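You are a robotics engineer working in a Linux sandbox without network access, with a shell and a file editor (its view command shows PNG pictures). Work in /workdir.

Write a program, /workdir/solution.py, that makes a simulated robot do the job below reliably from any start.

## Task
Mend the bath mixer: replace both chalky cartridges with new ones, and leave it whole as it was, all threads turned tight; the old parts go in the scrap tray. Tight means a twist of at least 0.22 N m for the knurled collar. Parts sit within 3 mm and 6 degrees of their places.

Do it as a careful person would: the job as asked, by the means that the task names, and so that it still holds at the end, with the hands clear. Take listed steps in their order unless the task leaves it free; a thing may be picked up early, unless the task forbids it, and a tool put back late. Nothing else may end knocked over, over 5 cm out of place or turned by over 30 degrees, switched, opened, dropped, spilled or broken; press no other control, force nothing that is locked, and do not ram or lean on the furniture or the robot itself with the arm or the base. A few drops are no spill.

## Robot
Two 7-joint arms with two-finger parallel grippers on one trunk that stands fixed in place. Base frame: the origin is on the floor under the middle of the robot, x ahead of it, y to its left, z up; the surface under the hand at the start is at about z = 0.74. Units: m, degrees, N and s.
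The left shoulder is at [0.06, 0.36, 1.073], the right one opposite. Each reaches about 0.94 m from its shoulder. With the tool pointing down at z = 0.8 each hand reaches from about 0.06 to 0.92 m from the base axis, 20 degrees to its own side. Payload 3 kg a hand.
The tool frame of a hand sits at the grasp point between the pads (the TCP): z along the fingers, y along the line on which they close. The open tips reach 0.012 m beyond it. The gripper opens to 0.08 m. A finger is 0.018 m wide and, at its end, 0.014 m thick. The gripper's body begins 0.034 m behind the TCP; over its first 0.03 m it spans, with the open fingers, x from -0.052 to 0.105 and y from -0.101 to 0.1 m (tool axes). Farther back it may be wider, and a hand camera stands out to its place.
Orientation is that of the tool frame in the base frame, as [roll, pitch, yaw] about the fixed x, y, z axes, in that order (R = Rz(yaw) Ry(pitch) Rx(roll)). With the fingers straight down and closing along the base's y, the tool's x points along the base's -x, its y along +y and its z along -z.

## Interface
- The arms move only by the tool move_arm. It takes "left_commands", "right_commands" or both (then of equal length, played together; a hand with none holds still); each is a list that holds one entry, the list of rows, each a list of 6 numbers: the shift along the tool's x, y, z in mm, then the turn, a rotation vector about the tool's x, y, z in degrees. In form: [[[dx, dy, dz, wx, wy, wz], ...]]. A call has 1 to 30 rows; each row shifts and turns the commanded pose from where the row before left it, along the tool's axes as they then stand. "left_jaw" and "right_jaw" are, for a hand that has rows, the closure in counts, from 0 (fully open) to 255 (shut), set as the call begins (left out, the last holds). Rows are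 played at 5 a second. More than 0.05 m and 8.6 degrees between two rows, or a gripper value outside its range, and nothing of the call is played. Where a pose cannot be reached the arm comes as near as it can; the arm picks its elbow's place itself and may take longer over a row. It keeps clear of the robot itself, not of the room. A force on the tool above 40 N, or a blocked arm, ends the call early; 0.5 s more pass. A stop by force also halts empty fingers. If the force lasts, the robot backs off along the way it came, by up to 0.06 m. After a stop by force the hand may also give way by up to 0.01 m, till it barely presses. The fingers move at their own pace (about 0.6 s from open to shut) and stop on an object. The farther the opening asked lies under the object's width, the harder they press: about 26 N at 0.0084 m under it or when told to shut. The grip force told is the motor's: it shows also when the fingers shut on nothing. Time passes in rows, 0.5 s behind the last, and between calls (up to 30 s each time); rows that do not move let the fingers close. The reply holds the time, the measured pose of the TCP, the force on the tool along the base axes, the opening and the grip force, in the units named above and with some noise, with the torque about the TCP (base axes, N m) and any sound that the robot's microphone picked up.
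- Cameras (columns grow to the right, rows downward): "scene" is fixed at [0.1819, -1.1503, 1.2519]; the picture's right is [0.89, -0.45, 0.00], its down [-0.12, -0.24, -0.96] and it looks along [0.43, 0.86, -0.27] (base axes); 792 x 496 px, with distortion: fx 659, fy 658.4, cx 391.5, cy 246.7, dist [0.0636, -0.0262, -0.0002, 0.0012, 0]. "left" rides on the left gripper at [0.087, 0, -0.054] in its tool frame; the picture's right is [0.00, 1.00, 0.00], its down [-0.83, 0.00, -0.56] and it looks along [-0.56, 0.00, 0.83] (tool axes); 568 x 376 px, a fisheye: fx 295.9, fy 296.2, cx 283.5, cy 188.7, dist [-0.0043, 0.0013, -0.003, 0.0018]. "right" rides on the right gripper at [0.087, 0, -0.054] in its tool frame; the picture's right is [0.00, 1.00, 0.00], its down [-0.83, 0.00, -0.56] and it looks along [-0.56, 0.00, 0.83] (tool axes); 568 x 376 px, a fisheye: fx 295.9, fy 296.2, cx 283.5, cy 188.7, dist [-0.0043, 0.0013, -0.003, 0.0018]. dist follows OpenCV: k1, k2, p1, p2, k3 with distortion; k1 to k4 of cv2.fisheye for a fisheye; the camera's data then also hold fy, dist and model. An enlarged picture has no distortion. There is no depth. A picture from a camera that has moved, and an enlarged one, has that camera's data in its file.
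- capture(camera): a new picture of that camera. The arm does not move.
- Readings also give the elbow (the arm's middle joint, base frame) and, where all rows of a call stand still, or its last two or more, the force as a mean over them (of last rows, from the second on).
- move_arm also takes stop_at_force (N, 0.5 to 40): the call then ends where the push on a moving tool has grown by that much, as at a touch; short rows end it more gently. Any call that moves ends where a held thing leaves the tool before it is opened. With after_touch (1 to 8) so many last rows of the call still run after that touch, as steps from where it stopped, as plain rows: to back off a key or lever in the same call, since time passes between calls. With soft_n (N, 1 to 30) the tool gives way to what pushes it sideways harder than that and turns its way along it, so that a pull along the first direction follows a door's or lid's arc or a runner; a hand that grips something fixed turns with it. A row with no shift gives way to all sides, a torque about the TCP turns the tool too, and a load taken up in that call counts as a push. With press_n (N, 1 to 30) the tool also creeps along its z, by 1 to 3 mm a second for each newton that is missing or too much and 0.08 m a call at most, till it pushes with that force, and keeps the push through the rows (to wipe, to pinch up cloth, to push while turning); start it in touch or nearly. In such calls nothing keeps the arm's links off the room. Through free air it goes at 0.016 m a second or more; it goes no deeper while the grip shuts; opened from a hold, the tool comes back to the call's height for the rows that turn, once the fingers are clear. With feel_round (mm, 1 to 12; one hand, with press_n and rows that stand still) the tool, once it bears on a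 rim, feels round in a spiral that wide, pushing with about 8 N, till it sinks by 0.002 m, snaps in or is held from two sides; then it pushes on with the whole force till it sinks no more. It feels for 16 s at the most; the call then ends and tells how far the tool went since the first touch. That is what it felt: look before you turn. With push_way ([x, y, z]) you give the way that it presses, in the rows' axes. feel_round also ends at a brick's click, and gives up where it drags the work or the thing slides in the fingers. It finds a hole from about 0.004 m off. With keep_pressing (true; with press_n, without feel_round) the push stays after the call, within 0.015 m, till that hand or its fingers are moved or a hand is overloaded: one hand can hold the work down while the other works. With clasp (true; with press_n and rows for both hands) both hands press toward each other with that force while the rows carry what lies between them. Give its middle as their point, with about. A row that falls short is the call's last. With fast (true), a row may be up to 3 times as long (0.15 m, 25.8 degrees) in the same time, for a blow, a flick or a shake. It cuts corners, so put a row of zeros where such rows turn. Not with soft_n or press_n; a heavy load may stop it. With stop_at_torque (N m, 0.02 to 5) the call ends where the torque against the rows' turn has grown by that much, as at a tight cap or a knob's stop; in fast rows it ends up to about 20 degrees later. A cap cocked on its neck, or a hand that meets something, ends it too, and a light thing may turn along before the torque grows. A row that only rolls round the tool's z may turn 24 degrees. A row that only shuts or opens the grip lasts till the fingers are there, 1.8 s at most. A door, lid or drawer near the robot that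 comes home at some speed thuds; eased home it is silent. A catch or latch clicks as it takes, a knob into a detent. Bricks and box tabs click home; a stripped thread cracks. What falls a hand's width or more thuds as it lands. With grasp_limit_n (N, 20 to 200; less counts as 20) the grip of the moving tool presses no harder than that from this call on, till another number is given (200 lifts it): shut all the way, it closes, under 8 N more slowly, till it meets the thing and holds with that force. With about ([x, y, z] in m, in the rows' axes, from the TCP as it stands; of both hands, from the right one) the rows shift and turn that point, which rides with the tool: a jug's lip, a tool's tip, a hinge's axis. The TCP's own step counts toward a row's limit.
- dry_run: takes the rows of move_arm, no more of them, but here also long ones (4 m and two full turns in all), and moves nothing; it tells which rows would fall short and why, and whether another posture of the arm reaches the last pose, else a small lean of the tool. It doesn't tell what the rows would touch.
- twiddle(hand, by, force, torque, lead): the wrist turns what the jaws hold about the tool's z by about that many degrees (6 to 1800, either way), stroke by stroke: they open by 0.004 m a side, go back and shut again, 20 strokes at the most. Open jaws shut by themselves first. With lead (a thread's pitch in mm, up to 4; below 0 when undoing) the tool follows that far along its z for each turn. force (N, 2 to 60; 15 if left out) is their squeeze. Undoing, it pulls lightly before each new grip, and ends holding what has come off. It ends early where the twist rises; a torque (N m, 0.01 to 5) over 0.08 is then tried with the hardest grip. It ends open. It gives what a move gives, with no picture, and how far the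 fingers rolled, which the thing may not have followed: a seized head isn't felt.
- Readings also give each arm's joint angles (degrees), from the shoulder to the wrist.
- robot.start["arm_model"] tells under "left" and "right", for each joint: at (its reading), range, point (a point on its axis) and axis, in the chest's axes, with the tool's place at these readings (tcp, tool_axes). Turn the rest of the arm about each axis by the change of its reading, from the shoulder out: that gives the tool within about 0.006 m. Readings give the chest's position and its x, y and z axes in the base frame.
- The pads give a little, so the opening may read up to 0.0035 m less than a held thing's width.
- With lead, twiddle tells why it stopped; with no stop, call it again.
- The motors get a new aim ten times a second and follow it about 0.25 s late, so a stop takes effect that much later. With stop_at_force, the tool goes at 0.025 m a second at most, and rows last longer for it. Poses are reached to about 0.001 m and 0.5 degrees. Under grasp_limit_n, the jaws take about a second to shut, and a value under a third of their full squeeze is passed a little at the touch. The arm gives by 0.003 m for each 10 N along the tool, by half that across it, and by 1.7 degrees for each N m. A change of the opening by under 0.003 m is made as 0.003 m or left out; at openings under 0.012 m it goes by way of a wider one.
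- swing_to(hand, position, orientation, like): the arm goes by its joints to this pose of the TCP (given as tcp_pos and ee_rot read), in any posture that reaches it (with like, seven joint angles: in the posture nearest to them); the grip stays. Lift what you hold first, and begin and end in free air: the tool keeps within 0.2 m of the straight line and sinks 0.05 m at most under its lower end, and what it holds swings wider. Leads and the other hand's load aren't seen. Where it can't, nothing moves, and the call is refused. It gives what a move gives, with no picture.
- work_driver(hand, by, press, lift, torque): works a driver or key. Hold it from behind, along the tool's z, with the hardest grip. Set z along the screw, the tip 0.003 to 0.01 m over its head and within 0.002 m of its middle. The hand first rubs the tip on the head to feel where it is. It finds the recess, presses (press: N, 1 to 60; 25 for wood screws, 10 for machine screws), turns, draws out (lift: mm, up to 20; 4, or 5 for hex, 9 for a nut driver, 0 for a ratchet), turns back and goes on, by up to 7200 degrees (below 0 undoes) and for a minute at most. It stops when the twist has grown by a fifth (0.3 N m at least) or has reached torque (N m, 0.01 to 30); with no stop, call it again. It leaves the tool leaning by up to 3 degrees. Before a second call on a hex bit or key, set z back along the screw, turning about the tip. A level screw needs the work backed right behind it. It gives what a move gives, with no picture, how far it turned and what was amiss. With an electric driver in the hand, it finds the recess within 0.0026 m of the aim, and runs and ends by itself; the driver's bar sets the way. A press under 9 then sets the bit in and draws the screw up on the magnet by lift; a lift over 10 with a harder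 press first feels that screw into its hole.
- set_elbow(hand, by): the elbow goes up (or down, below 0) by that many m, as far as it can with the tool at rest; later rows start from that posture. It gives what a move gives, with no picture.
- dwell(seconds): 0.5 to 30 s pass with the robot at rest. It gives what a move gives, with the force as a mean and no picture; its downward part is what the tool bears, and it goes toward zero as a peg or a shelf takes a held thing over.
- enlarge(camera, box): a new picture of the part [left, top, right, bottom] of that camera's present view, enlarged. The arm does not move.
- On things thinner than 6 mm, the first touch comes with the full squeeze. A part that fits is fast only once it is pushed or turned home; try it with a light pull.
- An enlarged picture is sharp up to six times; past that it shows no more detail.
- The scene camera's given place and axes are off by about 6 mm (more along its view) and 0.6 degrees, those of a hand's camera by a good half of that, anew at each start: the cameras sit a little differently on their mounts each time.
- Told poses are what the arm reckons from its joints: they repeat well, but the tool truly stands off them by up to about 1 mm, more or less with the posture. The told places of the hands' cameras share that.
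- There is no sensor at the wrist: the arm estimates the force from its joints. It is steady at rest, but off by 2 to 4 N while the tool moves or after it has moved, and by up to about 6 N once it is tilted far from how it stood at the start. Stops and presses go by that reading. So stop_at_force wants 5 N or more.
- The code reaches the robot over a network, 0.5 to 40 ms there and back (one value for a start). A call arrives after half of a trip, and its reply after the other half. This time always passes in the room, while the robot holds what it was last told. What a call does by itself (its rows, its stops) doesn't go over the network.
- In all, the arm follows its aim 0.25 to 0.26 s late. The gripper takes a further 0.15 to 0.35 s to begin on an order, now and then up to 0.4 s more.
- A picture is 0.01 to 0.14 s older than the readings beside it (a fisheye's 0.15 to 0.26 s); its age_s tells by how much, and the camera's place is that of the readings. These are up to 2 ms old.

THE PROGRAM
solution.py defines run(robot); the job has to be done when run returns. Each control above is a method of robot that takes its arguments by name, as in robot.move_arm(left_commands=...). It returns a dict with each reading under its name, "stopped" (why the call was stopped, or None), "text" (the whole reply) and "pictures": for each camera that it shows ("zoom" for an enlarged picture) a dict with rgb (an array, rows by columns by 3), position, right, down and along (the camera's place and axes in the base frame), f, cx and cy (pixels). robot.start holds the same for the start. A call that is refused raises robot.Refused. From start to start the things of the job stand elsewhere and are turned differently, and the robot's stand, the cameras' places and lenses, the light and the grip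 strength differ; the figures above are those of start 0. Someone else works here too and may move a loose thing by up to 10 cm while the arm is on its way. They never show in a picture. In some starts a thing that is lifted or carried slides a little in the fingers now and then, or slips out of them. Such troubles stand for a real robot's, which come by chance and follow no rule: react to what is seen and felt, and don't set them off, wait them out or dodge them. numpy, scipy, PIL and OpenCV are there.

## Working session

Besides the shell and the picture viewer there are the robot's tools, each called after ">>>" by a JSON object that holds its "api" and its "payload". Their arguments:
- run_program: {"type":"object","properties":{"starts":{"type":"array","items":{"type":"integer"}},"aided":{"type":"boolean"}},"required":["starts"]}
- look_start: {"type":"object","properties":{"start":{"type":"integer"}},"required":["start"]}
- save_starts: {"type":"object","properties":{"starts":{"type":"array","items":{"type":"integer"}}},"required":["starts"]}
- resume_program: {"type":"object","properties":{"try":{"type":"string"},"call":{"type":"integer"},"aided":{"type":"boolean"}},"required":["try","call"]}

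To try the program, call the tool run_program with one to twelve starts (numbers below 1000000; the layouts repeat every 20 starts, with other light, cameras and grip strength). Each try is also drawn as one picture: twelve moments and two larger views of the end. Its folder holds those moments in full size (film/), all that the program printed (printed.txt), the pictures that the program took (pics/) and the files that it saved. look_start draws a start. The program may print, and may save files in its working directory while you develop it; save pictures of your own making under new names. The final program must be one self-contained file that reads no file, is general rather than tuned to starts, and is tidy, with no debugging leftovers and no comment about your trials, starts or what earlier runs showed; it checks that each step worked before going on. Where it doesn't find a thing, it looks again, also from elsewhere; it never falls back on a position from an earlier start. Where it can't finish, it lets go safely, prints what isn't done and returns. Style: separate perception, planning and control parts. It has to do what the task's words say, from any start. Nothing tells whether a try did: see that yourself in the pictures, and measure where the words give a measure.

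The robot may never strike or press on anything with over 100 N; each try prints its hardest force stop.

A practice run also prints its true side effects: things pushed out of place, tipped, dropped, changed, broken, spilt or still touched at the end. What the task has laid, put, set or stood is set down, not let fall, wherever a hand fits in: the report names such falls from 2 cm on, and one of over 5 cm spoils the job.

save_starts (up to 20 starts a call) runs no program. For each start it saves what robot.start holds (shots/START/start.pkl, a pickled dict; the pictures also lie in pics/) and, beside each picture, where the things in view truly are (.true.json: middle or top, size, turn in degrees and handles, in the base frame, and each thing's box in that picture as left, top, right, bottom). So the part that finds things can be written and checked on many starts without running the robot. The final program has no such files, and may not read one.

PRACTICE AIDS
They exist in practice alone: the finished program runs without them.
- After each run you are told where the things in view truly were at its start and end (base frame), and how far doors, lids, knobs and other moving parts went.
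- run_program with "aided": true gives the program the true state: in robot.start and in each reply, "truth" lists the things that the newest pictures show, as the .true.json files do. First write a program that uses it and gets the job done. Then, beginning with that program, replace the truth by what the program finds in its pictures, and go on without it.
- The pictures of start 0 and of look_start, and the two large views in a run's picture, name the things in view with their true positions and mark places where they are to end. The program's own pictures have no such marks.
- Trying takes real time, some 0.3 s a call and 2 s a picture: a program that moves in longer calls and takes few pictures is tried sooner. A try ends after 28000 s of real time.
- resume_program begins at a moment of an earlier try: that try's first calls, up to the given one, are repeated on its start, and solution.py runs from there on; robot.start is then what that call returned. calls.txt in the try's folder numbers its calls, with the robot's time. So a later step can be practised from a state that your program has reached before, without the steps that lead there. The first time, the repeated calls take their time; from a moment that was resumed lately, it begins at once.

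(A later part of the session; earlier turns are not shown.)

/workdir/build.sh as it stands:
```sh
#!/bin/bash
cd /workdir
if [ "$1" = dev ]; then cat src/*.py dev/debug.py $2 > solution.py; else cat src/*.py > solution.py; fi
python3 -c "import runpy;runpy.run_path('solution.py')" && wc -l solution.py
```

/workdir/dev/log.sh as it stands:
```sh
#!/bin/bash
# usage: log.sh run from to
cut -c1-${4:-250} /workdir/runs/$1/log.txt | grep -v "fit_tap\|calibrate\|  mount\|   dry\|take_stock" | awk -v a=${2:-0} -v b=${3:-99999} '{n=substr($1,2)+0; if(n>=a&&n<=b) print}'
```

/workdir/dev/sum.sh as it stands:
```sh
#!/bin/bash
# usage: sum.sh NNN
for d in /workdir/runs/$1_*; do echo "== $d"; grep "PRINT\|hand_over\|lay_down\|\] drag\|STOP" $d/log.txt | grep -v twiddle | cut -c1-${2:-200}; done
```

>>> {"api": "run_program", "payload": {"starts": [29,30,31,32,33,35], "aided": true}}

```text
start 29: the program ran to its end; ended at 1477 s after 713 calls; force stops 0; side effects: none; picture: runs/032_start29/film.png
truly, at the start (base frame, m): brass cartridge middle [0.825, 0.276, 0.772], turned 78.0 degrees; hot tap handle middle [0.68, 0.095, 0.863], turned -90.0 degrees; brass cartridge middle [0.795, 0.161, 0.772], turned -139.0 degrees; cold tap handle middle [0.68, -0.055, 0.863], turned -90.0 degrees; knurled collar middle [0.68, 0.095, 0.821], turned -90.0 degrees; knurled collar middle [0.68, -0.055, 0.821], turned -90.0 degrees; chalky cartridge middle [0.68, 0.095, 0.832], turned -90.0 degrees; chalky cartridge middle [0.68, -0.055, 0.832], turned -90.0 degrees; scrap tray top [0.754, -0.243, 0.744], turned -112.0 degrees; spares block middle [0.69, 0.29, 0.749], turned -90.0 degrees; scrap tray middle [0.754, -0.243, 0.752], turned -112.0 degrees
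truly, at the end (base frame, m): brass cartridge middle [0.68, 0.095, 0.832], turned 78.0 degrees; hot tap handle middle [0.68, 0.095, 0.862], turned -90.0 degrees; brass cartridge middle [0.68, -0.055, 0.832], turned -139.0 degrees; cold tap handle middle [0.68, -0.054, 0.862], turned -90.0 degrees; knurled collar middle [0.68, 0.095, 0.821], turned -40.0 degrees; knurled collar middle [0.68, -0.055, 0.821], turned -108.0 degrees; chalky cartridge middle [0.733, -0.233, 0.776], turned -89.0 degrees; chalky cartridge middle [0.784, -0.253, 0.776], turned -90.0 degrees; scrap tray top [0.755, -0.243, 0.744], turned -112.0 degrees; spares block middle [0.69, 0.29, 0.749], turned -90.0 degrees
The mixer is mended.

start 30: the program ran to its end; ended at 1410 s after 682 calls; force stops 0; side effects: none; picture: runs/032_start30/film.png
truly, at the start (base frame, m): brass cartridge middle [0.781, 0.09, 0.772], turned -127.0 degrees; hot tap handle middle [0.68, 0.045, 0.863], turned -90.0 degrees; brass cartridge middle [0.742, -0.071, 0.772], turned 47.0 degrees; cold tap handle middle [0.68, -0.105, 0.863], turned -90.0 degrees; knurled collar middle [0.68, 0.045, 0.821], turned -90.0 degrees; knurled collar middle [0.68, -0.105, 0.821], turned -90.0 degrees; chalky cartridge middle [0.68, 0.045, 0.832], turned -90.0 degrees; chalky cartridge middle [0.68, -0.105, 0.832], turned -90.0 degrees; scrap tray top [0.618, -0.362, 0.744], turned -105.0 degrees; spares block middle [0.69, 0.24, 0.749], turned -90.0 degrees; scrap tray middle [0.618, -0.362, 0.752], turned -105.0 degrees
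truly, at the end (base frame, m): brass cartridge middle [0.68, 0.046, 0.832], turned -126.0 degrees; hot tap handle middle [0.68, 0.045, 0.862], turned -89.0 degrees; brass cartridge middle [0.68, -0.105, 0.832], turned 47.0 degrees; cold tap handle middle [0.68, -0.104, 0.862], turned -90.0 degrees; knurled collar middle [0.68, 0.045, 0.821], turned -34.0 degrees; knurled collar middle [0.68, -0.105, 0.821], turned -114.0 degrees; chalky cartridge middle [0.595, -0.357, 0.776], turned -89.0 degrees; chalky cartridge middle [0.639, -0.367, 0.776], turned -90.0 degrees; scrap tray top [0.618, -0.362, 0.744], turned -105.0 degrees; scrap tray middle [0.618, -0.362, 0.752], turned -105.0 degrees
The mixer is mended.

start 31: the program ran to its end; ended at 1453 s after 680 calls; force stops 0; side effects: none; picture: runs/032_start31/film.png
truly, at the start (base frame, m): brass cartridge middle [0.56, 0.26, 0.772], turned 158.0 degrees; hot tap handle middle [0.68, 0.095, 0.863], turned -90.0 degrees; brass cartridge middle [0.679, 0.194, 0.772], turned 77.0 degrees; cold tap handle middle [0.68, -0.055, 0.863], turned -90.0 degrees; knurled collar middle [0.68, 0.095, 0.821], turned -90.0 degrees; knurled collar middle [0.68, -0.055, 0.821], turned -90.0 degrees; chalky cartridge middle [0.68, 0.095, 0.832], turned -90.0 degrees; chalky cartridge middle [0.68, -0.055, 0.832], turned -90.0 degrees; scrap tray top [0.601, -0.221, 0.744], turned -117.0 degrees; scrap tray middle [0.601, -0.221, 0.752], turned -117.0 degrees; spares block middle [0.69, 0.29, 0.749], turned -90.0 degrees; leaflet middle [0.945, 0.015, 0.873], turned -98.0 degrees
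truly, at the end (base frame, m): brass cartridge middle [0.68, 0.095, 0.832], turned 158.0 degrees; hot tap handle middle [0.68, 0.095, 0.862], turned -90.0 degrees; brass cartridge middle [0.68, -0.054, 0.832], turned 32.0 degrees; cold tap handle middle [0.68, -0.055, 0.862], turned -90.0 degrees; knurled collar middle [0.68, 0.095, 0.821], turned -80.0 degrees; knurled collar middle [0.68, -0.055, 0.821], turned -108.0 degrees; chalky cartridge middle [0.579, -0.21, 0.776], turned -105.0 degrees; chalky cartridge middle [0.623, -0.231, 0.776], turned -105.0 degrees; scrap tray top [0.602, -0.221, 0.744], turned -117.0 degrees; scrap tray middle [0.602, -0.221, 0.752], turned -117.0 degrees; spares block middle [0.69, 0.29, 0.749], turned -90.0 degrees
The mixer is mended.

start 32: the program ran to its end; ended at 1460 s after 675 calls; force stops 0; side effects: none; picture: runs/032_start32/film.png
truly, at the start (base frame, m): brass cartridge middle [0.751, 0.042, 0.772], turned -128.0 degrees; hot tap handle middle [0.68, 0.095, 0.863], turned -90.0 degrees; brass cartridge middle [0.629, 0.369, 0.772], turned 103.0 degrees; cold tap handle middle [0.68, -0.055, 0.863], turned -90.0 degrees; knurled collar middle [0.68, 0.095, 0.821], turned -90.0 degrees; knurled collar middle [0.68, -0.055, 0.821], turned -90.0 degrees; chalky cartridge middle [0.68, 0.095, 0.832], turned -90.0 degrees; chalky cartridge middle [0.68, -0.055, 0.832], turned -90.0 degrees; scrap tray top [0.655, -0.202, 0.744], turned -115.0 degrees; scrap tray middle [0.655, -0.202, 0.752], turned -115.0 degrees; spares block middle [0.69, 0.29, 0.749], turned -90.0 degrees
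truly, at the end (base frame, m): brass cartridge middle [0.68, -0.055, 0.832], turned -128.0 degrees; hot tap handle middle [0.68, 0.095, 0.862], turned -89.0 degrees; brass cartridge middle [0.679, 0.095, 0.832], turned 102.0 degrees; cold tap handle middle [0.68, -0.055, 0.862], turned -90.0 degrees; knurled collar middle [0.68, 0.095, 0.821], turned -55.0 degrees; knurled collar middle [0.68, -0.055, 0.821], turned -101.0 degrees; chalky cartridge middle [0.645, -0.17, 0.776], turned -45.0 degrees; chalky cartridge middle [0.644, -0.221, 0.776], turned -30.0 degrees; scrap tray top [0.656, -0.203, 0.744], turned -115.0 degrees; spares block middle [0.69, 0.29, 0.749], turned -90.0 degrees
The mixer is mended.

start 33: the program ran to its end; ended at 1499 s after 707 calls; force stops 0; side effects: none; picture: runs/032_start33/film.png
truly, at the start (base frame, m): brass cartridge middle [0.793, 0.163, 0.772], turned -7.0 degrees; hot tap handle middle [0.68, 0.095, 0.863], turned -90.0 degrees; brass cartridge middle [0.584, 0.246, 0.772], turned -62.0 degrees; cold tap handle middle [0.68, -0.055, 0.863], turned -90.0 degrees; knurled collar middle [0.68, 0.095, 0.821], turned -90.0 degrees; knurled collar middle [0.68, -0.055, 0.821], turned -90.0 degrees; chalky cartridge middle [0.68, 0.095, 0.832], turned -90.0 degrees; chalky cartridge middle [0.68, -0.055, 0.832], turned -90.0 degrees; scrap tray top [0.607, -0.215, 0.744], turned -54.0 degrees; spares block middle [0.69, 0.29, 0.749], turned -90.0 degrees; scrap tray middle [0.607, -0.215, 0.752], turned -54.0 degrees
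truly, at the end (base frame, m): brass cartridge middle [0.68, -0.054, 0.832], turned -8.0 degrees; hot tap handle middle [0.68, 0.096, 0.862], turned -90.0 degrees; brass cartridge middle [0.68, 0.096, 0.832], turned -61.0 degrees; cold tap handle middle [0.68, -0.054, 0.862], turned -90.0 degrees; knurled collar middle [0.68, 0.095, 0.821], turned -51.0 degrees; knurled collar middle [0.68, -0.055, 0.821], turned -56.0 degrees; chalky cartridge middle [0.574, -0.211, 0.776], turned -90.0 degrees; chalky cartridge middle [0.625, -0.205, 0.776], turned -74.0 degrees; scrap tray top [0.608, -0.216, 0.744], turned -54.0 degrees; scrap tray middle [0.608, -0.216, 0.752], turned -54.0 degrees; spares block middle [0.69, 0.29, 0.749], turned -90.0 degrees
The mixer is mended.

start 35: the program ran to its end; ended at 1573 s after 728 calls; force stops 0; side effects: none; picture: runs/032_start35/film.png
truly, at the start (base frame, m): brass cartridge middle [0.754, -0.007, 0.772], turned -9.0 degrees; hot tap handle middle [0.68, 0.045, 0.863], turned -90.0 degrees; brass cartridge middle [0.592, 0.207, 0.772], turned -28.0 degrees; cold tap handle middle [0.68, -0.105, 0.863], turned -90.0 degrees; knurled collar middle [0.68, 0.045, 0.821], turned -90.0 degrees; knurled collar middle [0.68, -0.105, 0.821], turned -90.0 degrees; chalky cartridge middle [0.68, 0.045, 0.832], turned -90.0 degrees; chalky cartridge middle [0.68, -0.105, 0.832], turned -90.0 degrees; scrap tray top [0.68, -0.274, 0.744], turned -110.0 degrees; scrap tray middle [0.68, -0.274, 0.752], turned -110.0 degrees; spares block middle [0.69, 0.24, 0.749], turned -90.0 degrees; leaflet middle [0.892, 0.037, 0.873], turned -91.0 degrees
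truly, at the end (base frame, m): brass cartridge middle [0.68, -0.105, 0.832], turned -8.0 degrees; hot tap handle middle [0.68, 0.045, 0.862], turned -90.0 degrees; brass cartridge middle [0.68, 0.045, 0.832], turned -29.0 degrees; cold tap handle middle [0.68, -0.105, 0.862], turned -90.0 degrees; knurled collar middle [0.68, 0.045, 0.821], turned 115.0 degrees; knurled collar middle [0.68, -0.105, 0.821], turned 40.0 degrees; chalky cartridge middle [0.702, -0.282, 0.776], turned -83.0 degrees; chalky cartridge middle [0.658, -0.264, 0.776], turned -89.0 degrees; scrap tray top [0.681, -0.273, 0.744], turned -110.0 degrees; scrap tray middle [0.681, -0.273, 0.752], turned -110.0 degrees
The mixer is mended.
```

```bash
cd /workdir; dev/sum.sh 032; cat dev/stats.py
```

```text
== /workdir/runs/032_start29
[713 t1477] PRINT The mixer is mended.
== /workdir/runs/032_start30
[682 t1410] PRINT The mixer is mended.
== /workdir/runs/032_start31
[680 t1453] PRINT The mixer is mended.
== /workdir/runs/032_start32
[403 t824] PRINT Trying again, as the cold collar has gone.
[675 t1460] PRINT The mixer is mended.
== /workdir/runs/032_start33
[707 t1499] PRINT The mixer is mended.
== /workdir/runs/032_start35
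[728 t1573] PRINT The mixer is mended.
import sys,re,glob,collections,numpy as np
d=collections.defaultdict(list); e=collections.defaultdict(list)
for pat in sys.argv[1:]:
  for f in glob.glob(f'runs/{pat}*/log.txt'):
    for l in open(f):
        m=re.search(r'fit(\d+) (\w+) (.*?) ?sup ([\d.]+).*err (\[.*?\])?',l)
        if m:
            k=(m[2],m[3].split()[-1] if m[3] else ''); d[k].append((float(m[4]),f.split('/')[1]+':'+m[1]))
            if m[5] and float(m[4])>=.45: e[k].append([float(x) for x in m[5][1:-1].split()])
for k in sorted(d):
    v=np.array([x[0] for x in d[k]]); E=np.array(e[k]).reshape(-1,3)
    print(k,len(v),np.percentile(v,[0,5,25,50,100]).round(2), 'xy95',np.percentile(np.hypot(E[:,0],E[:,1]),95).round(1) if len(E) else '', [x[1][4:]+f'={x[0]}' for x in sorted(d[k])[:3]])
```

```bash
cd /workdir && python3 dev/stats.py 029 031 032; dev/log.sh 032_start32 385 425 220
```

```text
('check', 'block') 7 [0.84 0.84 0.86 0.88 0.93] xy95 1.5 ['start21:101=0.84', 'start32:101=0.84', 'start2:117=0.87']
('check', 'cartridge') 83 [0.16 0.68 0.75 0.78 0.82] xy95 1.6 ['start14:121=0.16', 'start4:1000=0.32', 'start4:978=0.68']
('check', 'collar') 81 [0.02 0.7  0.72 0.74 0.78] xy95 1.4 ['start32:110=0.02', 'start26:138=0.37', 'start21:151=0.63']
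('check', 'handle') 75 [0.2  0.58 0.6  0.62 0.69] xy95 1.7 ['start4:1094=0.2', 'start4:1103=0.52', 'start35:169=0.57']
('check', 'tray') 36 [0.73 0.75 0.85 0.88 0.94] xy95 3.5 ['start19:109=0.73', 'start33:90=0.73', 'start21:81=0.76']
('check_grip', 'cartridge') 225 [0.2  0.66 0.71 0.75 0.83] xy95 1.6 ['start14:119=0.2', 'start14:120=0.2', 'start16:98=0.21']
('check_grip', 'collar') 239 [0.39 0.64 0.68 0.69 0.76] xy95 1.6 ['start26:149=0.39', 'start35:115=0.59', 'start20:62=0.6']
('check_grip', 'handle') 220 [0.09 0.6  0.65 0.68 0.74] xy95 1.5 ['start29:168=0.09', 'start2:43=0.14', 'start29:49=0.15']
('check_on_tap', 'cartridge') 96 [0.11 0.18 0.59 0.74 0.82] xy95 1.4 ['start4:386=0.11', 'start4:317=0.14', 'start4:86=0.14']
('check_on_tap', 'collar') 491 [0.62 0.68 0.72 0.75 0.82] xy95 1.6 ['start35:132=0.62', 'start23:133=0.64', 'start26:163=0.64']
('check_on_tap', 'handle') 308 [0.56 0.61 0.65 0.67 0.74] xy95 1.5 ['start35:42=0.56', 'start4:1112=0.58', 'start35:37=0.58']
('find_leaflet', '') 24 [0.13 0.2  0.56 0.74 0.91] xy95  ['start31:93=0.13', 'start31:2=0.2', 'start33:2=0.2']
('find_mixer', '') 18 [0.56 0.59 0.61 0.62 0.65] xy95  ['start20:1=0.56', 'start14:1=0.59', 'start26:1=0.6']
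('fit_tap', 'tap') 1389 [0.37 0.56 0.65 0.73 0.84] xy95  ['start2:77=0.37', 'start23:128=0.44', 'start23:132=0.46']
('recognise', 'block') 19 [0.75 0.76 0.82 0.86 0.94] xy95 5.8 ['start4:4=0.75', 'start14:4=0.76', 'start16:4=0.81']
('recognise', 'cartridge') 891 [0.02 0.09 0.16 0.22 0.81] xy95 6.1 ['start4:102=0.02', 'start4:101=0.04', 'start4:142=0.04']
('recognise', 'collar') 64 [0.06 0.07 0.12 0.23 0.74] xy95 3.4 ['start4:544=0.06', 'start4:543=0.07', 'start4:704=0.07']
('recognise', 'handle') 34 [0.07 0.11 0.2  0.28 0.61] xy95 0.9 ['start4:1099=0.07', 'start19:66=0.09', 'start4:1101=0.12']
('recognise', 'tray') 40 [0.22 0.38 0.66 0.76 0.93] xy95 7.6 ['start4:745=0.22', 'start4:880=0.3', 'start4:244=0.38']
[391 t803] release ['left', 'new cartridge', 'hot tap']
[395 t808]   fit109 check_on_tap new cartridge sup 0.77 [0.6789 0.0948 0.8002] tilt 0.7 yaw -0 moved [-0.4 -0.5  0.2] err [-1.   0.2  0.2] 0.6s
[395 t808] plan ['cold collar']
[398 t815]    -> right [ 0.3608 -0.1395  0.7605] yaw -0 lean 0 0.013000000000000001 0.064 None
[398 t815] pick ['cold collar']
[401 t821]    lost [] strays [] leaflet True
[403 t824]   fit110 check cold collar sup 0.02 [ 0.3672 -0.1417  0.7398] tilt 0.1 yaw 120 moved [ 6.4 -2.2 -0.2] err  0.8s
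[403 t824] PRINT Trying again, as the cold collar has gone.
[403 t824] find_again ['cold collar']
[409 t830]   fit111 recognise cold collar sup 0.71 [ 0.2881 -0.1588  0.7394] tilt 0.1 yaw 0 moved [ 0.5  1.3 -0.6] err [-0.9 -0.8 -1.1] 0.5s
[409 t830]    lost [] strays [] leaflet True
[409 t830] plan ['cold collar']
[410 t830]    -> right [ 0.2881 -0.1588  0.7605] yaw -0 lean 0 0.013000000000000001 0.064 None
[410 t830] pick ['cold collar']
[413 t834]    lost [] strays [] leaflet True
[415 t837]   fit112 check cold collar sup 0.74 [ 0.289  -0.1588  0.741 ] tilt 0.3 yaw 0 moved [ 0.9 -0.1  1. ] err [ 0.1 -0.8  0.5] 0.7s
[417 t842]    move_arm right {'stop_at_force': 9} p [0.2886, -0.1589, 0.76] [179.7, -0.2, -179.9] F [0.2, -0.2, 2.1] T [-0.4, 0.22, 0.18] w 0.064 g 0.1  []
[420 t846]   fit113 check_grip cold collar sup 0.72 [ 0.2883 -0.1594  0.762 ] tilt 0.6 yaw -0 moved [-0.5 -0.6  1.7] err [-0.6 -1.3  1.5] 0.8s
[421 t846] fit_on ['right', 'cold collar', 'cold tap']
```

>>> {"api": "run_program", "payload": {"starts": [37,38,22,24,25,39], "aided": false}}

```text
start 37: the program ran to its end; ended at 1423 s after 676 calls; force stops 0; side effects: none; picture: runs/033_start37/film.png
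truly, at the start (base frame, m): brass cartridge middle [0.875, 0.303, 0.772], turned 77.0 degrees; hot tap handle middle [0.68, 0.095, 0.863], turned -90.0 degrees; brass cartridge middle [0.737, 0.19, 0.772], turned -98.0 degrees; cold tap handle middle [0.68, -0.055, 0.863], turned -90.0 degrees; knurled collar middle [0.68, 0.095, 0.821], turned -90.0 degrees; knurled collar middle [0.68, -0.055, 0.821], turned -90.0 degrees; chalky cartridge middle [0.68, 0.095, 0.832], turned -90.0 degrees; chalky cartridge middle [0.68, -0.055, 0.832], turned -90.0 degrees; scrap tray top [0.718, -0.303, 0.744], turned -78.0 degrees; spares block middle [0.69, 0.29, 0.749], turned -90.0 degrees; scrap tray middle [0.718, -0.303, 0.752], turned -78.0 degrees
truly, at the end (base frame, m): brass cartridge middle [0.68, 0.096, 0.832], turned 104.0 degrees; hot tap handle middle [0.68, 0.095, 0.862], turned -90.0 degrees; brass cartridge middle [0.68, -0.054, 0.832], turned -128.0 degrees; cold tap handle middle [0.68, -0.055, 0.862], turned -90.0 degrees; knurled collar middle [0.68, 0.095, 0.821], turned 141.0 degrees; knurled collar middle [0.68, -0.055, 0.821], turned -108.0 degrees; chalky cartridge middle [0.696, -0.308, 0.776], turned -90.0 degrees; chalky cartridge middle [0.736, -0.294, 0.776], turned -90.0 degrees; scrap tray top [0.718, -0.304, 0.744], turned -78.0 degrees; spares block middle [0.69, 0.29, 0.749], turned -90.0 degrees
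The mixer is mended.

start 38: the program ran to its end; ended at 1504 s after 738 calls; force stops 0; side effects: none; picture: runs/033_start38/film.png
truly, at the start (base frame, m): brass cartridge middle [0.616, -0.003, 0.772], turned -19.0 degrees; hot tap handle middle [0.68, 0.045, 0.863], turned -90.0 degrees; brass cartridge middle [0.577, 0.087, 0.772], turned -24.0 degrees; cold tap handle middle [0.68, -0.105, 0.863], turned -90.0 degrees; knurled collar middle [0.68, 0.045, 0.821], turned -90.0 degrees; knurled collar middle [0.68, -0.105, 0.821], turned -90.0 degrees; chalky cartridge middle [0.68, 0.045, 0.832], turned -90.0 degrees; chalky cartridge middle [0.68, -0.105, 0.832], turned -90.0 degrees; scrap tray top [0.634, -0.305, 0.744], turned -116.0 degrees; scrap tray middle [0.634, -0.305, 0.752], turned -116.0 degrees; spares block middle [0.69, 0.24, 0.749], turned -90.0 degrees
truly, at the end (base frame, m): brass cartridge middle [0.681, -0.105, 0.832], turned -107.0 degrees; hot tap handle middle [0.68, 0.045, 0.862], turned -90.0 degrees; brass cartridge middle [0.68, 0.045, 0.832], turned 8.0 degrees; cold tap handle middle [0.681, -0.105, 0.862], turned -90.0 degrees; knurled collar middle [0.68, 0.045, 0.821], turned -9.0 degrees; knurled collar middle [0.68, -0.105, 0.821], turned -115.0 degrees; chalky cartridge middle [0.647, -0.28, 0.776], turned -30.0 degrees; chalky cartridge middle [0.622, -0.328, 0.776], turned -30.0 degrees; scrap tray top [0.635, -0.305, 0.744], turned -116.0 degrees; scrap tray middle [0.635, -0.305, 0.752], turned -116.0 degrees
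The mixer is mended.

start 22: the program ran to its end; ended at 1424 s after 676 calls; force stops 0; side effects: none; picture: runs/033_start22/film.png
truly, at the start (base frame, m): brass cartridge middle [0.619, 0.128, 0.772], turned 16.0 degrees; hot tap handle middle [0.78, 0.095, 0.863], turned -90.0 degrees; brass cartridge middle [0.736, 0.2, 0.772], turned -11.0 degrees; cold tap handle middle [0.78, -0.055, 0.863], turned -90.0 degrees; knurled collar middle [0.78, 0.095, 0.821], turned -90.0 degrees; knurled collar middle [0.78, -0.055, 0.821], turned -90.0 degrees; chalky cartridge middle [0.78, 0.095, 0.832], turned -90.0 degrees; chalky cartridge middle [0.78, -0.055, 0.832], turned -90.0 degrees; scrap tray top [0.636, -0.25, 0.744], turned -109.0 degrees; scrap tray middle [0.636, -0.25, 0.752], turned -109.0 degrees
truly, at the end (base frame, m): brass cartridge middle [0.78, -0.054, 0.832], turned 15.0 degrees; hot tap handle middle [0.78, 0.096, 0.862], turned -89.0 degrees; brass cartridge middle [0.78, 0.095, 0.832], turned 5.0 degrees; cold tap handle middle [0.78, -0.054, 0.862], turned -90.0 degrees; knurled collar middle [0.78, 0.095, 0.821], turned -31.0 degrees; knurled collar middle [0.78, -0.055, 0.821], turned 20.0 degrees; chalky cartridge middle [0.622, -0.221, 0.776], turned -119.0 degrees; chalky cartridge middle [0.663, -0.268, 0.776], turned -84.0 degrees; scrap tray top [0.637, -0.251, 0.744], turned -109.0 degrees; scrap tray middle [0.637, -0.251, 0.752], turned -109.0 degrees
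The mixer is mended.

start 24: the program ran to its end; ended at 1572 s after 707 calls; force stops 0; side effects: none; picture: runs/033_start24/film.png
truly, at the start (base frame, m): brass cartridge middle [0.795, 0.141, 0.772], turned 57.0 degrees; hot tap handle middle [0.73, 0.145, 0.863], turned -90.0 degrees; brass cartridge middle [0.602, 0.247, 0.772], turned -115.0 degrees; cold tap handle middle [0.73, -0.005, 0.863], turned -90.0 degrees; knurled collar middle [0.73, 0.145, 0.821], turned -90.0 degrees; knurled collar middle [0.73, -0.005, 0.821], turned -90.0 degrees; chalky cartridge middle [0.73, 0.145, 0.832], turned -90.0 degrees; chalky cartridge middle [0.73, -0.005, 0.832], turned -90.0 degrees; scrap tray top [0.735, -0.216, 0.744], turned -75.0 degrees; scrap tray middle [0.735, -0.216, 0.752], turned -75.0 degrees; spares block middle [0.74, 0.34, 0.749], turned -90.0 degrees
truly, at the end (base frame, m): brass cartridge middle [0.73, -0.005, 0.832], turned 29.0 degrees; hot tap handle middle [0.73, 0.145, 0.862], turned -90.0 degrees; brass cartridge middle [0.73, 0.146, 0.832], turned -116.0 degrees; cold tap handle middle [0.73, -0.005, 0.862], turned -90.0 degrees; knurled collar middle [0.73, 0.145, 0.821], turned 82.0 degrees; knurled collar middle [0.73, -0.005, 0.821], turned -94.0 degrees; chalky cartridge middle [0.711, -0.222, 0.776], turned -120.0 degrees; chalky cartridge middle [0.75, -0.208, 0.776], turned -90.0 degrees; scrap tray top [0.734, -0.216, 0.744], turned -75.0 degrees
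The mixer is mended.

start 25: the program ran to its end; ended at 1603 s after 754 calls; force stops 0; side effects: none; picture: runs/033_start25/film.png
truly, at the start (base frame, m): brass cartridge middle [0.575, 0.118, 0.772], turned -124.0 degrees; hot tap handle middle [0.73, 0.045, 0.863], turned -90.0 degrees; brass cartridge middle [0.808, 0.336, 0.772], turned 106.0 degrees; cold tap handle middle [0.73, -0.105, 0.863], turned -90.0 degrees; knurled collar middle [0.73, 0.045, 0.821], turned -90.0 degrees; knurled collar middle [0.73, -0.105, 0.821], turned -90.0 degrees; chalky cartridge middle [0.73, 0.045, 0.832], turned -90.0 degrees; chalky cartridge middle [0.73, -0.105, 0.832], turned -90.0 degrees; scrap tray top [0.665, -0.239, 0.744], turned -85.0 degrees; scrap tray middle [0.665, -0.239, 0.752], turned -85.0 degrees; spares block middle [0.74, 0.24, 0.749], turned -90.0 degrees; leaflet middle [0.957, -0.084, 0.873], turned -75.0 degrees
truly, at the end (base frame, m): brass cartridge middle [0.73, -0.104, 0.832], turned 40.0 degrees; hot tap handle middle [0.73, 0.045, 0.862], turned -90.0 degrees; brass cartridge middle [0.73, 0.045, 0.832], turned 106.0 degrees; cold tap handle middle [0.73, -0.105, 0.862], turned -90.0 degrees; knurled collar middle [0.73, 0.045, 0.821], turned -48.0 degrees; knurled collar middle [0.73, -0.105, 0.821], turned -96.0 degrees; chalky cartridge middle [0.641, -0.242, 0.776], turned -90.0 degrees; chalky cartridge middle [0.692, -0.231, 0.776], turned -75.0 degrees; scrap tray top [0.666, -0.238, 0.744], turned -85.0 degrees; scrap tray middle [0.666, -0.238, 0.752], turned -85.0 degrees
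The mixer is mended.

start 39: the program ran to its end; ended at 1512 s after 753 calls; force stops 0; side effects: none; picture: runs/033_start39/film.png
truly, at the start (base frame, m): brass cartridge middle [0.565, 0.186, 0.772], turned 114.0 degrees; hot tap handle middle [0.68, 0.195, 0.863], turned -90.0 degrees; brass cartridge middle [0.767, 0.263, 0.772], turned 2.0 degrees; cold tap handle middle [0.68, 0.045, 0.863], turned -90.0 degrees; knurled collar middle [0.68, 0.195, 0.821], turned -90.0 degrees; knurled collar middle [0.68, 0.045, 0.821], turned -90.0 degrees; chalky cartridge middle [0.68, 0.195, 0.832], turned -90.0 degrees; chalky cartridge middle [0.68, 0.045, 0.832], turned -90.0 degrees; scrap tray top [0.649, -0.144, 0.744], turned -56.0 degrees; scrap tray middle [0.649, -0.144, 0.752], turned -56.0 degrees; spares block middle [0.69, 0.39, 0.749], turned -90.0 degrees
truly, at the end (base frame, m): brass cartridge middle [0.68, 0.045, 0.832], turned 144.0 degrees; hot tap handle middle [0.68, 0.196, 0.862], turned -90.0 degrees; brass cartridge middle [0.68, 0.196, 0.832], turned 3.0 degrees; cold tap handle middle [0.68, 0.045, 0.862], turned -90.0 degrees; knurled collar middle [0.68, 0.195, 0.821], turned -52.0 degrees; knurled collar middle [0.68, 0.045, 0.821], turned -86.0 degrees; chalky cartridge middle [0.672, -0.129, 0.776], turned -79.0 degrees; chalky cartridge middle [0.633, -0.156, 0.776], turned -75.0 degrees; scrap tray top [0.649, -0.145, 0.744], turned -56.0 degrees; spares block middle [0.69, 0.39, 0.749], turned -90.0 degrees
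The mixer is mended.
```

```bash
cd /workdir; dev/sum.sh 033; cat exp/drops.py; cat runs/033_start38/printed.txt
```

```text
== /workdir/runs/033_start22
[676 t1424] PRINT The mixer is mended.
== /workdir/runs/033_start24
[707 t1572] PRINT The mixer is mended.
== /workdir/runs/033_start25
[418 t831]    move_arm right {} p [0.5382, -0.2345, 0.7977] [-179.9, 0.1, 180.0] F [-0.4, -0.5, 0.0] T [-0.02, 0.07, 0.07] w 0.0 g 28.4 STOP ['stopped in row 9 (right hand): the held thing left the to
[418 t831] PRINT Trying again, as the cold collar slipped out.
[591 t1236]    move_arm left {'press_n': 8, 'feel_round': 3} p [0.7306, 0.0451, 0.8387] [-179.9, 1.6, -179.5] F [-1.3, -1.3, 1.6] T [0.01, -0.06, -0.09] w 0.0384 g 44.1 STOP ['the left tool went since
[754 t1604] PRINT The mixer is mended.
== /workdir/runs/033_start37
[676 t1423] PRINT The mixer is mended.
== /workdir/runs/033_start38
[528 t1102] PRINT Trying again, as the fingers missed the hot collar.
[534 t1108] PRINT Trying again, as the hot collar has moved.
[738 t1504] PRINT The mixer is mended.
== /workdir/runs/033_start39
[467 t880]    move_arm left {} p [0.5409, 0.02, 0.7977] [179.9, 0.2, -165.0] F [-2.1, -1.5, -0.4] T [-0.05, -0.27, 0.3] w 0.0291 g 0.2 STOP ['stopped in row 2 (left hand): the held thing left the tool
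[467 t880] PRINT Trying again, as the cold collar slipped out.
[753 t1512] PRINT The mixer is mended.

# forced drops, to practise the recovery
_rng=np.random.default_rng(); _drop={'at':None,'p':0.45}
_close=Job.close_on
def _close_on(self,hold,part):
    _close(self,hold,part); _drop['job']=self
    _drop['at']=_rng.uniform(0.03,0.4) if _rng.random()<_drop['p']/(1+3*_drop.get(part,0)) else None
Job.close_on=_close_on
_play=Hand.play
def _p(self,rows,opening=None,**o):
    job=_drop.get('job')
    if job and _drop['at'] is not None and job.world.held_by(self) and opening is None and not o:
        d=np.cumsum([np.linalg.norm(r[:3])*MM for r in rows])
        if d[-1]>_drop['at'] and d[-1]>0.015:
            k=int(np.searchsorted(d,_drop['at'])); _drop['at']=None
            if k: _play(self,rows[:k])
            part=job.world.held_by(self)[0]; _log('DROP',part.name,part.place[:3,3]); _drop[part]=_drop.get(part,0)+1
            _play(self,rows[k:k+1],self.width+0.006); self.set_jaws(0.0)
            return 'dropped'
        _drop['at']=max(0,_drop['at']-d[-1])
    return _play(self,rows,opening,**o)
Hand.play=_p
def _tighten(self,tap): tap.tight=True
Job.tighten=_tighten
Tap.bears.__defaults__=(None,)
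_bears=Tap.bears
Tap.bears=lambda s,part,highest=None: _bears(s,part,highest or (part.kind.rest+2*MM if part else None))
The mixer is mended.
```

```bash
cd /workdir && cp -r src src_bak_033 && ./build.sh dev exp/drops.py
```

```text
2281 solution.py
```

>>> {"api": "run_program", "payload": {"starts": [43,46,47,50,51,59], "aided": true}}

```text
start 43: the program ran to its end; ended at 1556 s after 657 calls; force stops 43, the hardest at 60 N; side effects: none; picture: runs/034_start43/film.png
truly, at the start (base frame, m): brass cartridge middle [0.714, 0.154, 0.772], turned 75.0 degrees; hot tap handle middle [0.68, 0.045, 0.863], turned -90.0 degrees; brass cartridge middle [0.559, 0.096, 0.772], turned -28.0 degrees; cold tap handle middle [0.68, -0.105, 0.863], turned -90.0 degrees; knurled collar middle [0.68, 0.045, 0.821], turned -90.0 degrees; knurled collar middle [0.68, -0.105, 0.821], turned -90.0 degrees; chalky cartridge middle [0.68, 0.045, 0.832], turned -90.0 degrees; chalky cartridge middle [0.68, -0.105, 0.832], turned -90.0 degrees; scrap tray top [0.563, -0.213, 0.744], turned -70.0 degrees; scrap tray middle [0.563, -0.213, 0.752], turned -70.0 degrees; spares block middle [0.69, 0.24, 0.749], turned -90.0 degrees
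truly, at the end (base frame, m): 
Taking stock, as the cold collar did not get to its place.
Taking stock, as the cold collar did not get to its place.
Taking stock, as the cold collar did not get to its place.
The old hot cartridge is not in the scrap tray.
The hot tap has no new cartridge in its place.
The hot tap has no collar in its place.
The hot tap has no handle

start 46: the program ran to its end; ended at 1819 s after 900 calls; force stops 1, the hardest at 40 N; side effects: none; picture: runs/034_start46/film.png
truly, at the start (base frame, m): brass cartridge middle [0.782, 0.05, 0.772], turned -161.0 degrees; hot tap handle middle [0.68, 0.095, 0.863], turned -90.0 degrees; brass cartridge middle [0.819, 0.361, 0.772], turned 152.0 degrees; cold tap handle middle [0.68, -0.055, 0.863], turned -90.0 degrees; knurled collar middle [0.68, 0.095, 0.821], turned -90.0 degrees; knurled collar middle [0.68, -0.055, 0.821], turned -90.0 degrees; chalky cartridge middle [0.68, 0.095, 0.832], turned -90.0 degrees; chalky cartridge middle [0.68, -0.055, 0.832], turned -90.0 degrees; scrap tray top [0.709, -0.294, 0.744], turned -56.0 degrees; scrap tray middle [0.709, -0.294, 0.752], turned -56.0 degrees; spares block middle [0.69, 0.29, 0.749], turned -90.0 degrees
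truly, at the end (base frame, m): brass cartridge middle [0.68, -0.055, 0.832], turned -159.0 degrees; hot tap handle middle [0.422, 0.154, 0.759], turned -127.0 degrees; brass cartridge middle [0.68, 0.095, 0.832], turned 149.0 degrees; cold tap handle middle [0.481, -0.14, 0.757], turned -45.0 degrees; knurled collar middle [0.68, 0.095, 0.827], turned -126.0 degrees; knurled collar middle [0.68, -0.055, 0.827], turned -101.0 degrees; chalky cartridge middle [0.675, -0.287, 0.776], turned -88.0 degrees; chalky cartridge middle [0.717, -0.32, 0.776], turned -135.0 degrees; scrap tray top [0.709, -0.294, 0.744], turned -56.0 degrees; spares block middle [0.69, 0.29, 0.749], turned -90.0 degrees; scrap tray middle [0.709, -0.294, 0.752], turned -56.0 degrees
Taking stock, as the hot handle is nowhere to be seen.
Taking stock, as the hot handle is nowhere to be seen.
Taking stock, as the hot handle is nowhere to be seen.
The hot tap has no handle in its place.
The cold tap has no handle in its place.

start 47: the program ran to its end; ended at 1150 s after 648 calls; force stops 0; side effects: none; picture: runs/034_start47/film.png
truly, at the start (base frame, m): brass cartridge middle [0.78, 0.091, 0.772], turned 80.0 degrees; hot tap handle middle [0.68, 0.195, 0.863], turned -90.0 degrees; brass cartridge middle [0.574, 0.156, 0.772], turned 94.0 degrees; cold tap handle middle [0.68, 0.045, 0.863], turned -90.0 degrees; knurled collar middle [0.68, 0.195, 0.821], turned -90.0 degrees; knurled collar middle [0.68, 0.045, 0.821], turned -90.0 degrees; chalky cartridge middle [0.68, 0.195, 0.832], turned -90.0 degrees; chalky cartridge middle [0.68, 0.045, 0.832], turned -90.0 degrees; scrap tray top [0.609, -0.093, 0.744], turned -96.0 degrees; scrap tray middle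 [0.609, -0.093, 0.752], turned -96.0 degrees; spares block middle [0.69, 0.39, 0.749], turned -90.0 degrees
truly, at the end (base frame, m): brass cartridge middle [0.68, 0.045, 0.832], turned 97.0 degrees; hot tap handle middle [0.68, 0.195, 0.863], turned 0.0 degrees; brass cartridge middle [0.68, 0.196, 0.832], turned 4.0 degrees; cold tap handle middle [0.679, 0.046, 0.863], turned 90.0 degrees; knurled collar middle [0.68, 0.195, 0.827], turned 163.0 degrees; knurled collar middle [0.68, 0.045, 0.827], turned -41.0 degrees; chalky cartridge middle [0.636, -0.096, 0.776], turned -90.0 degrees; chalky cartridge middle [0.588, -0.097, 0.776], turned -90.0 degrees; scrap tray top [0.61, -0.094, 0.744], turned -96.0 degrees; spares block middle [0.69, 0.39, 0.749], turned -90.0 degrees
The mixer is mended.

start 50: the program ran to its end; ended at 1563 s after 893 calls; force stops 0; side effects: none; picture: runs/034_start50/film.png
truly, at the start (base frame, m): brass cartridge middle [0.781, 0.09, 0.772], turned -127.0 degrees; hot tap handle middle [0.68, 0.045, 0.863], turned -90.0 degrees; brass cartridge middle [0.742, -0.071, 0.772], turned 47.0 degrees; cold tap handle middle [0.68, -0.105, 0.863], turned -90.0 degrees; knurled collar middle [0.68, 0.045, 0.821], turned -90.0 degrees; knurled collar middle [0.68, -0.105, 0.821], turned -90.0 degrees; chalky cartridge middle [0.68, 0.045, 0.832], turned -90.0 degrees; chalky cartridge middle [0.68, -0.105, 0.832], turned -90.0 degrees; scrap tray top [0.618, -0.362, 0.744], turned -105.0 degrees; scrap tray middle [0.618, -0.362, 0.752], turned -105.0 degrees; spares block middle [0.69, 0.24, 0.749], turned -90.0 degrees
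truly, at the end (base frame, m): brass cartridge middle [0.68, 0.046, 0.832], turned -126.0 degrees; hot tap handle middle [0.68, 0.046, 0.863], turned -90.0 degrees; brass cartridge middle [0.68, -0.105, 0.832], turned 61.0 degrees; cold tap handle middle [0.68, -0.105, 0.863], turned 0.0 degrees; knurled collar middle [0.68, 0.045, 0.827], turned -28.0 degrees; knurled collar middle [0.68, -0.105, 0.827], turned 43.0 degrees; chalky cartridge middle [0.597, -0.354, 0.776], turned 38.0 degrees; chalky cartridge middle [0.644, -0.366, 0.759], turned -37.0 degrees; scrap tray top [0.619, -0.363, 0.744], turned -105.0 degrees; scrap tray middle [0.619, -0.363, 0.752], turned -105.0 degrees
The mixer is mended.

start 51: the program ran to its end; ended at 1544 s after 786 calls; force stops 0; side effects: none; picture: runs/034_start51/film.png
truly, at the start (base frame, m): brass cartridge middle [0.56, 0.26, 0.772], turned 158.0 degrees; hot tap handle middle [0.68, 0.095, 0.863], turned -90.0 degrees; brass cartridge middle [0.68, 0.194, 0.772], turned 77.0 degrees; cold tap handle middle [0.68, -0.055, 0.863], turned -90.0 degrees; knurled collar middle [0.68, 0.095, 0.821], turned -90.0 degrees; knurled collar middle [0.68, -0.055, 0.821], turned -90.0 degrees; chalky cartridge middle [0.68, 0.095, 0.832], turned -90.0 degrees; chalky cartridge middle [0.68, -0.055, 0.832], turned -90.0 degrees; scrap tray top [0.601, -0.221, 0.744], turned -118.0 degrees; spares block middle [0.69, 0.29, 0.749], turned -90.0 degrees; scrap tray middle [0.601, -0.221, 0.752], turned -118.0 degrees
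truly, at the end (base frame, m): brass cartridge middle [0.68, 0.095, 0.832], turned 159.0 degrees; hot tap handle middle [0.68, 0.095, 0.863], turned -90.0 degrees; brass cartridge middle [0.68, -0.055, 0.832], turned -125.0 degrees; cold tap handle middle [0.681, -0.055, 0.863], turned -90.0 degrees; knurled collar middle [0.68, 0.095, 0.827], turned 102.0 degrees; knurled collar middle [0.68, -0.055, 0.827], turned -104.0 degrees; chalky cartridge middle [0.583, -0.21, 0.776], turned -136.0 degrees; chalky cartridge middle [0.617, -0.229, 0.759], turned -71.0 degrees; scrap tray top [0.602, -0.221, 0.744], turned -117.0 degrees; scrap tray middle [0.602, -0.221, 0.752], turned -117.0 degrees; spares block middle [0.69, 0.29, 0.749], turned -90.0 degrees
The mixer is mended.

start 59: the program ran to its end; ended at 1314 s after 721 calls; force stops 0; side effects: none; picture: runs/034_start59/film.png
truly, at the start (base frame, m): brass cartridge middle [0.565, 0.186, 0.772], turned 114.0 degrees; hot tap handle middle [0.68, 0.195, 0.863], turned -90.0 degrees; brass cartridge middle [0.767, 0.263, 0.772], turned 2.0 degrees; cold tap handle middle [0.68, 0.045, 0.863], turned -90.0 degrees; knurled collar middle [0.68, 0.195, 0.821], turned -90.0 degrees; knurled collar middle [0.68, 0.045, 0.821], turned -90.0 degrees; chalky cartridge middle [0.68, 0.195, 0.832], turned -90.0 degrees; chalky cartridge middle [0.68, 0.045, 0.832], turned -90.0 degrees; scrap tray top [0.649, -0.144, 0.744], turned -56.0 degrees; spares block middle [0.69, 0.39, 0.749], turned -90.0 degrees; scrap tray middle [0.649, -0.144, 0.752], turned -56.0 degrees
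truly, at the end (base frame, m): brass cartridge middle [0.68, 0.045, 0.832], turned 147.0 degrees; hot tap handle middle [0.68, 0.195, 0.863], turned -90.0 degrees; brass cartridge middle [0.68, 0.195, 0.832], turned 2.0 degrees; cold tap handle middle [0.68, 0.044, 0.863], turned -180.0 degrees; knurled collar middle [0.68, 0.195, 0.827], turned -75.0 degrees; knurled collar middle [0.68, 0.045, 0.827], turned -44.0 degrees; chalky cartridge middle [0.656, -0.111, 0.776], turned -82.0 degrees; chalky cartridge middle [0.626, -0.161, 0.776], turned -75.0 degrees; scrap tray top [0.65, -0.145, 0.744], turned -56.0 degrees; spares block middle [0.69, 0.39, 0.749], turned -90.0 degrees
The mixer is mended.
```

```bash
cd /workdir; grep "DROP\|PRINT\|hand_over\|lay_down\|\] drag" runs/034_start43/log.txt | cut -c1-160 | head -60; echo; grep "DROP\|PRINT\|hand_over\|lay_down\|\] drag\|STOP" runs/034_start46/log.txt | grep -v twiddle | cut -c1-260 | head -60
```

```text
[230 t581] DROP cold collar [ 0.6816 -0.106   0.8769]
[232 t587] PRINT Trying again, as the cold collar slipped out.
[340 t837] PRINT Trying again, as the cold collar does not come off.
[347 t851] PRINT Trying again, as the right hand met something.
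[354 t867] PRINT Trying again, as the right hand met something.
[361 t883] PRINT Trying again, as the right hand met something.
[368 t897] PRINT Trying again, as the right hand met something.
[375 t910] PRINT Trying again, as the right hand met something.
[380 t918] PRINT Trying again, as the cold collar has gone.
[392 t942] PRINT Trying again, as the cold collar has gone.
[408 t977] PRINT Trying again, as the fingers missed the cold collar.
[408 t977] PRINT Taking stock, as the cold collar did not get to its place.
[415 t993] PRINT Trying again, as the right hand met something.
[422 t1009] PRINT Trying again, as the right hand met something.
[429 t1027] PRINT Trying again, as the right hand met something.
[436 t1040] PRINT Trying again, as the right hand met something.
[443 t1056] PRINT Trying again, as the right hand met something.
[450 t1071] PRINT Trying again, as the right hand met something.
[457 t1088] PRINT Trying again, as the right hand met something.
[464 t1106] PRINT Trying again, as the right hand met something.
[471 t1122] PRINT Trying again, as the right hand met something.
[478 t1138] PRINT Trying again, as the right hand met something.
[478 t1138] PRINT Taking stock, as the cold collar did not get to its place.
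[483 t1146] PRINT Trying again, as the cold collar has gone.
[495 t1171] PRINT Trying again, as the cold collar has gone.
[605 t1438] PRINT Trying again, as the cold collar does not come off.
[612 t1452] PRINT Trying again, as the right hand met something.
[619 t1468] PRINT Trying again, as the right hand met something.
[626 t1485] PRINT Trying again, as the right hand met something.
[633 t1501] PRINT Trying again, as the right hand met something.
[640 t1517] PRINT Trying again, as the right hand met something.
[647 t1531] PRINT Trying again, as the right hand met something.
[654 t1549] PRINT Trying again, as the right hand met something.
[654 t1549] PRINT Taking stock, as the cold collar did not get to its place.
[657 t1556] PRINT The old hot cartridge is not in the scrap tray.

[166 t351] DROP hot collar [0.617  0.0871 0.8265]
[168 t354] PRINT Trying again, as the hot collar slipped out.
[335 t695] DROP new cartridge [0.6799 0.093  0.7986]
[337 t697]    move_arm left {'left_jaw': 255} p [0.6785, 0.094, 0.8405] [-179.4, 0.9, -179.5] F [-1.9, 2.5, 1.3] T [0.06, 0.09, 0.09] w 0.0172 g 29.9 STOP ['stopped in row 1 (left hand): the force on the tool passed its limit at 40 N (the readings are from aft
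[448 t855]    move_arm left {'stop_at_force': 9} p [0.4698, 0.1083, 0.7669] [-180.0, 0.0, -135.0] F [0.0, -1.7, 0.0] T [0.03, -0.07, -0.01] w 0.064 g 0.0 STOP ['stopped in row 12 (left hand): force']
[448 t855] PRINT Trying again, as the left hand met something.
[463 t892] hand_over ['left', 'hot collar', 'right']
[649 t1265] PRINT Taking stock, as the hot handle is nowhere to be seen.
[772 t1525] PRINT Taking stock, as the hot handle is nowhere to be seen.
[898 t1793] PRINT Taking stock, as the hot handle is nowhere to be seen.
[900 t1819] PRINT The hot tap has no handle in its place.
```

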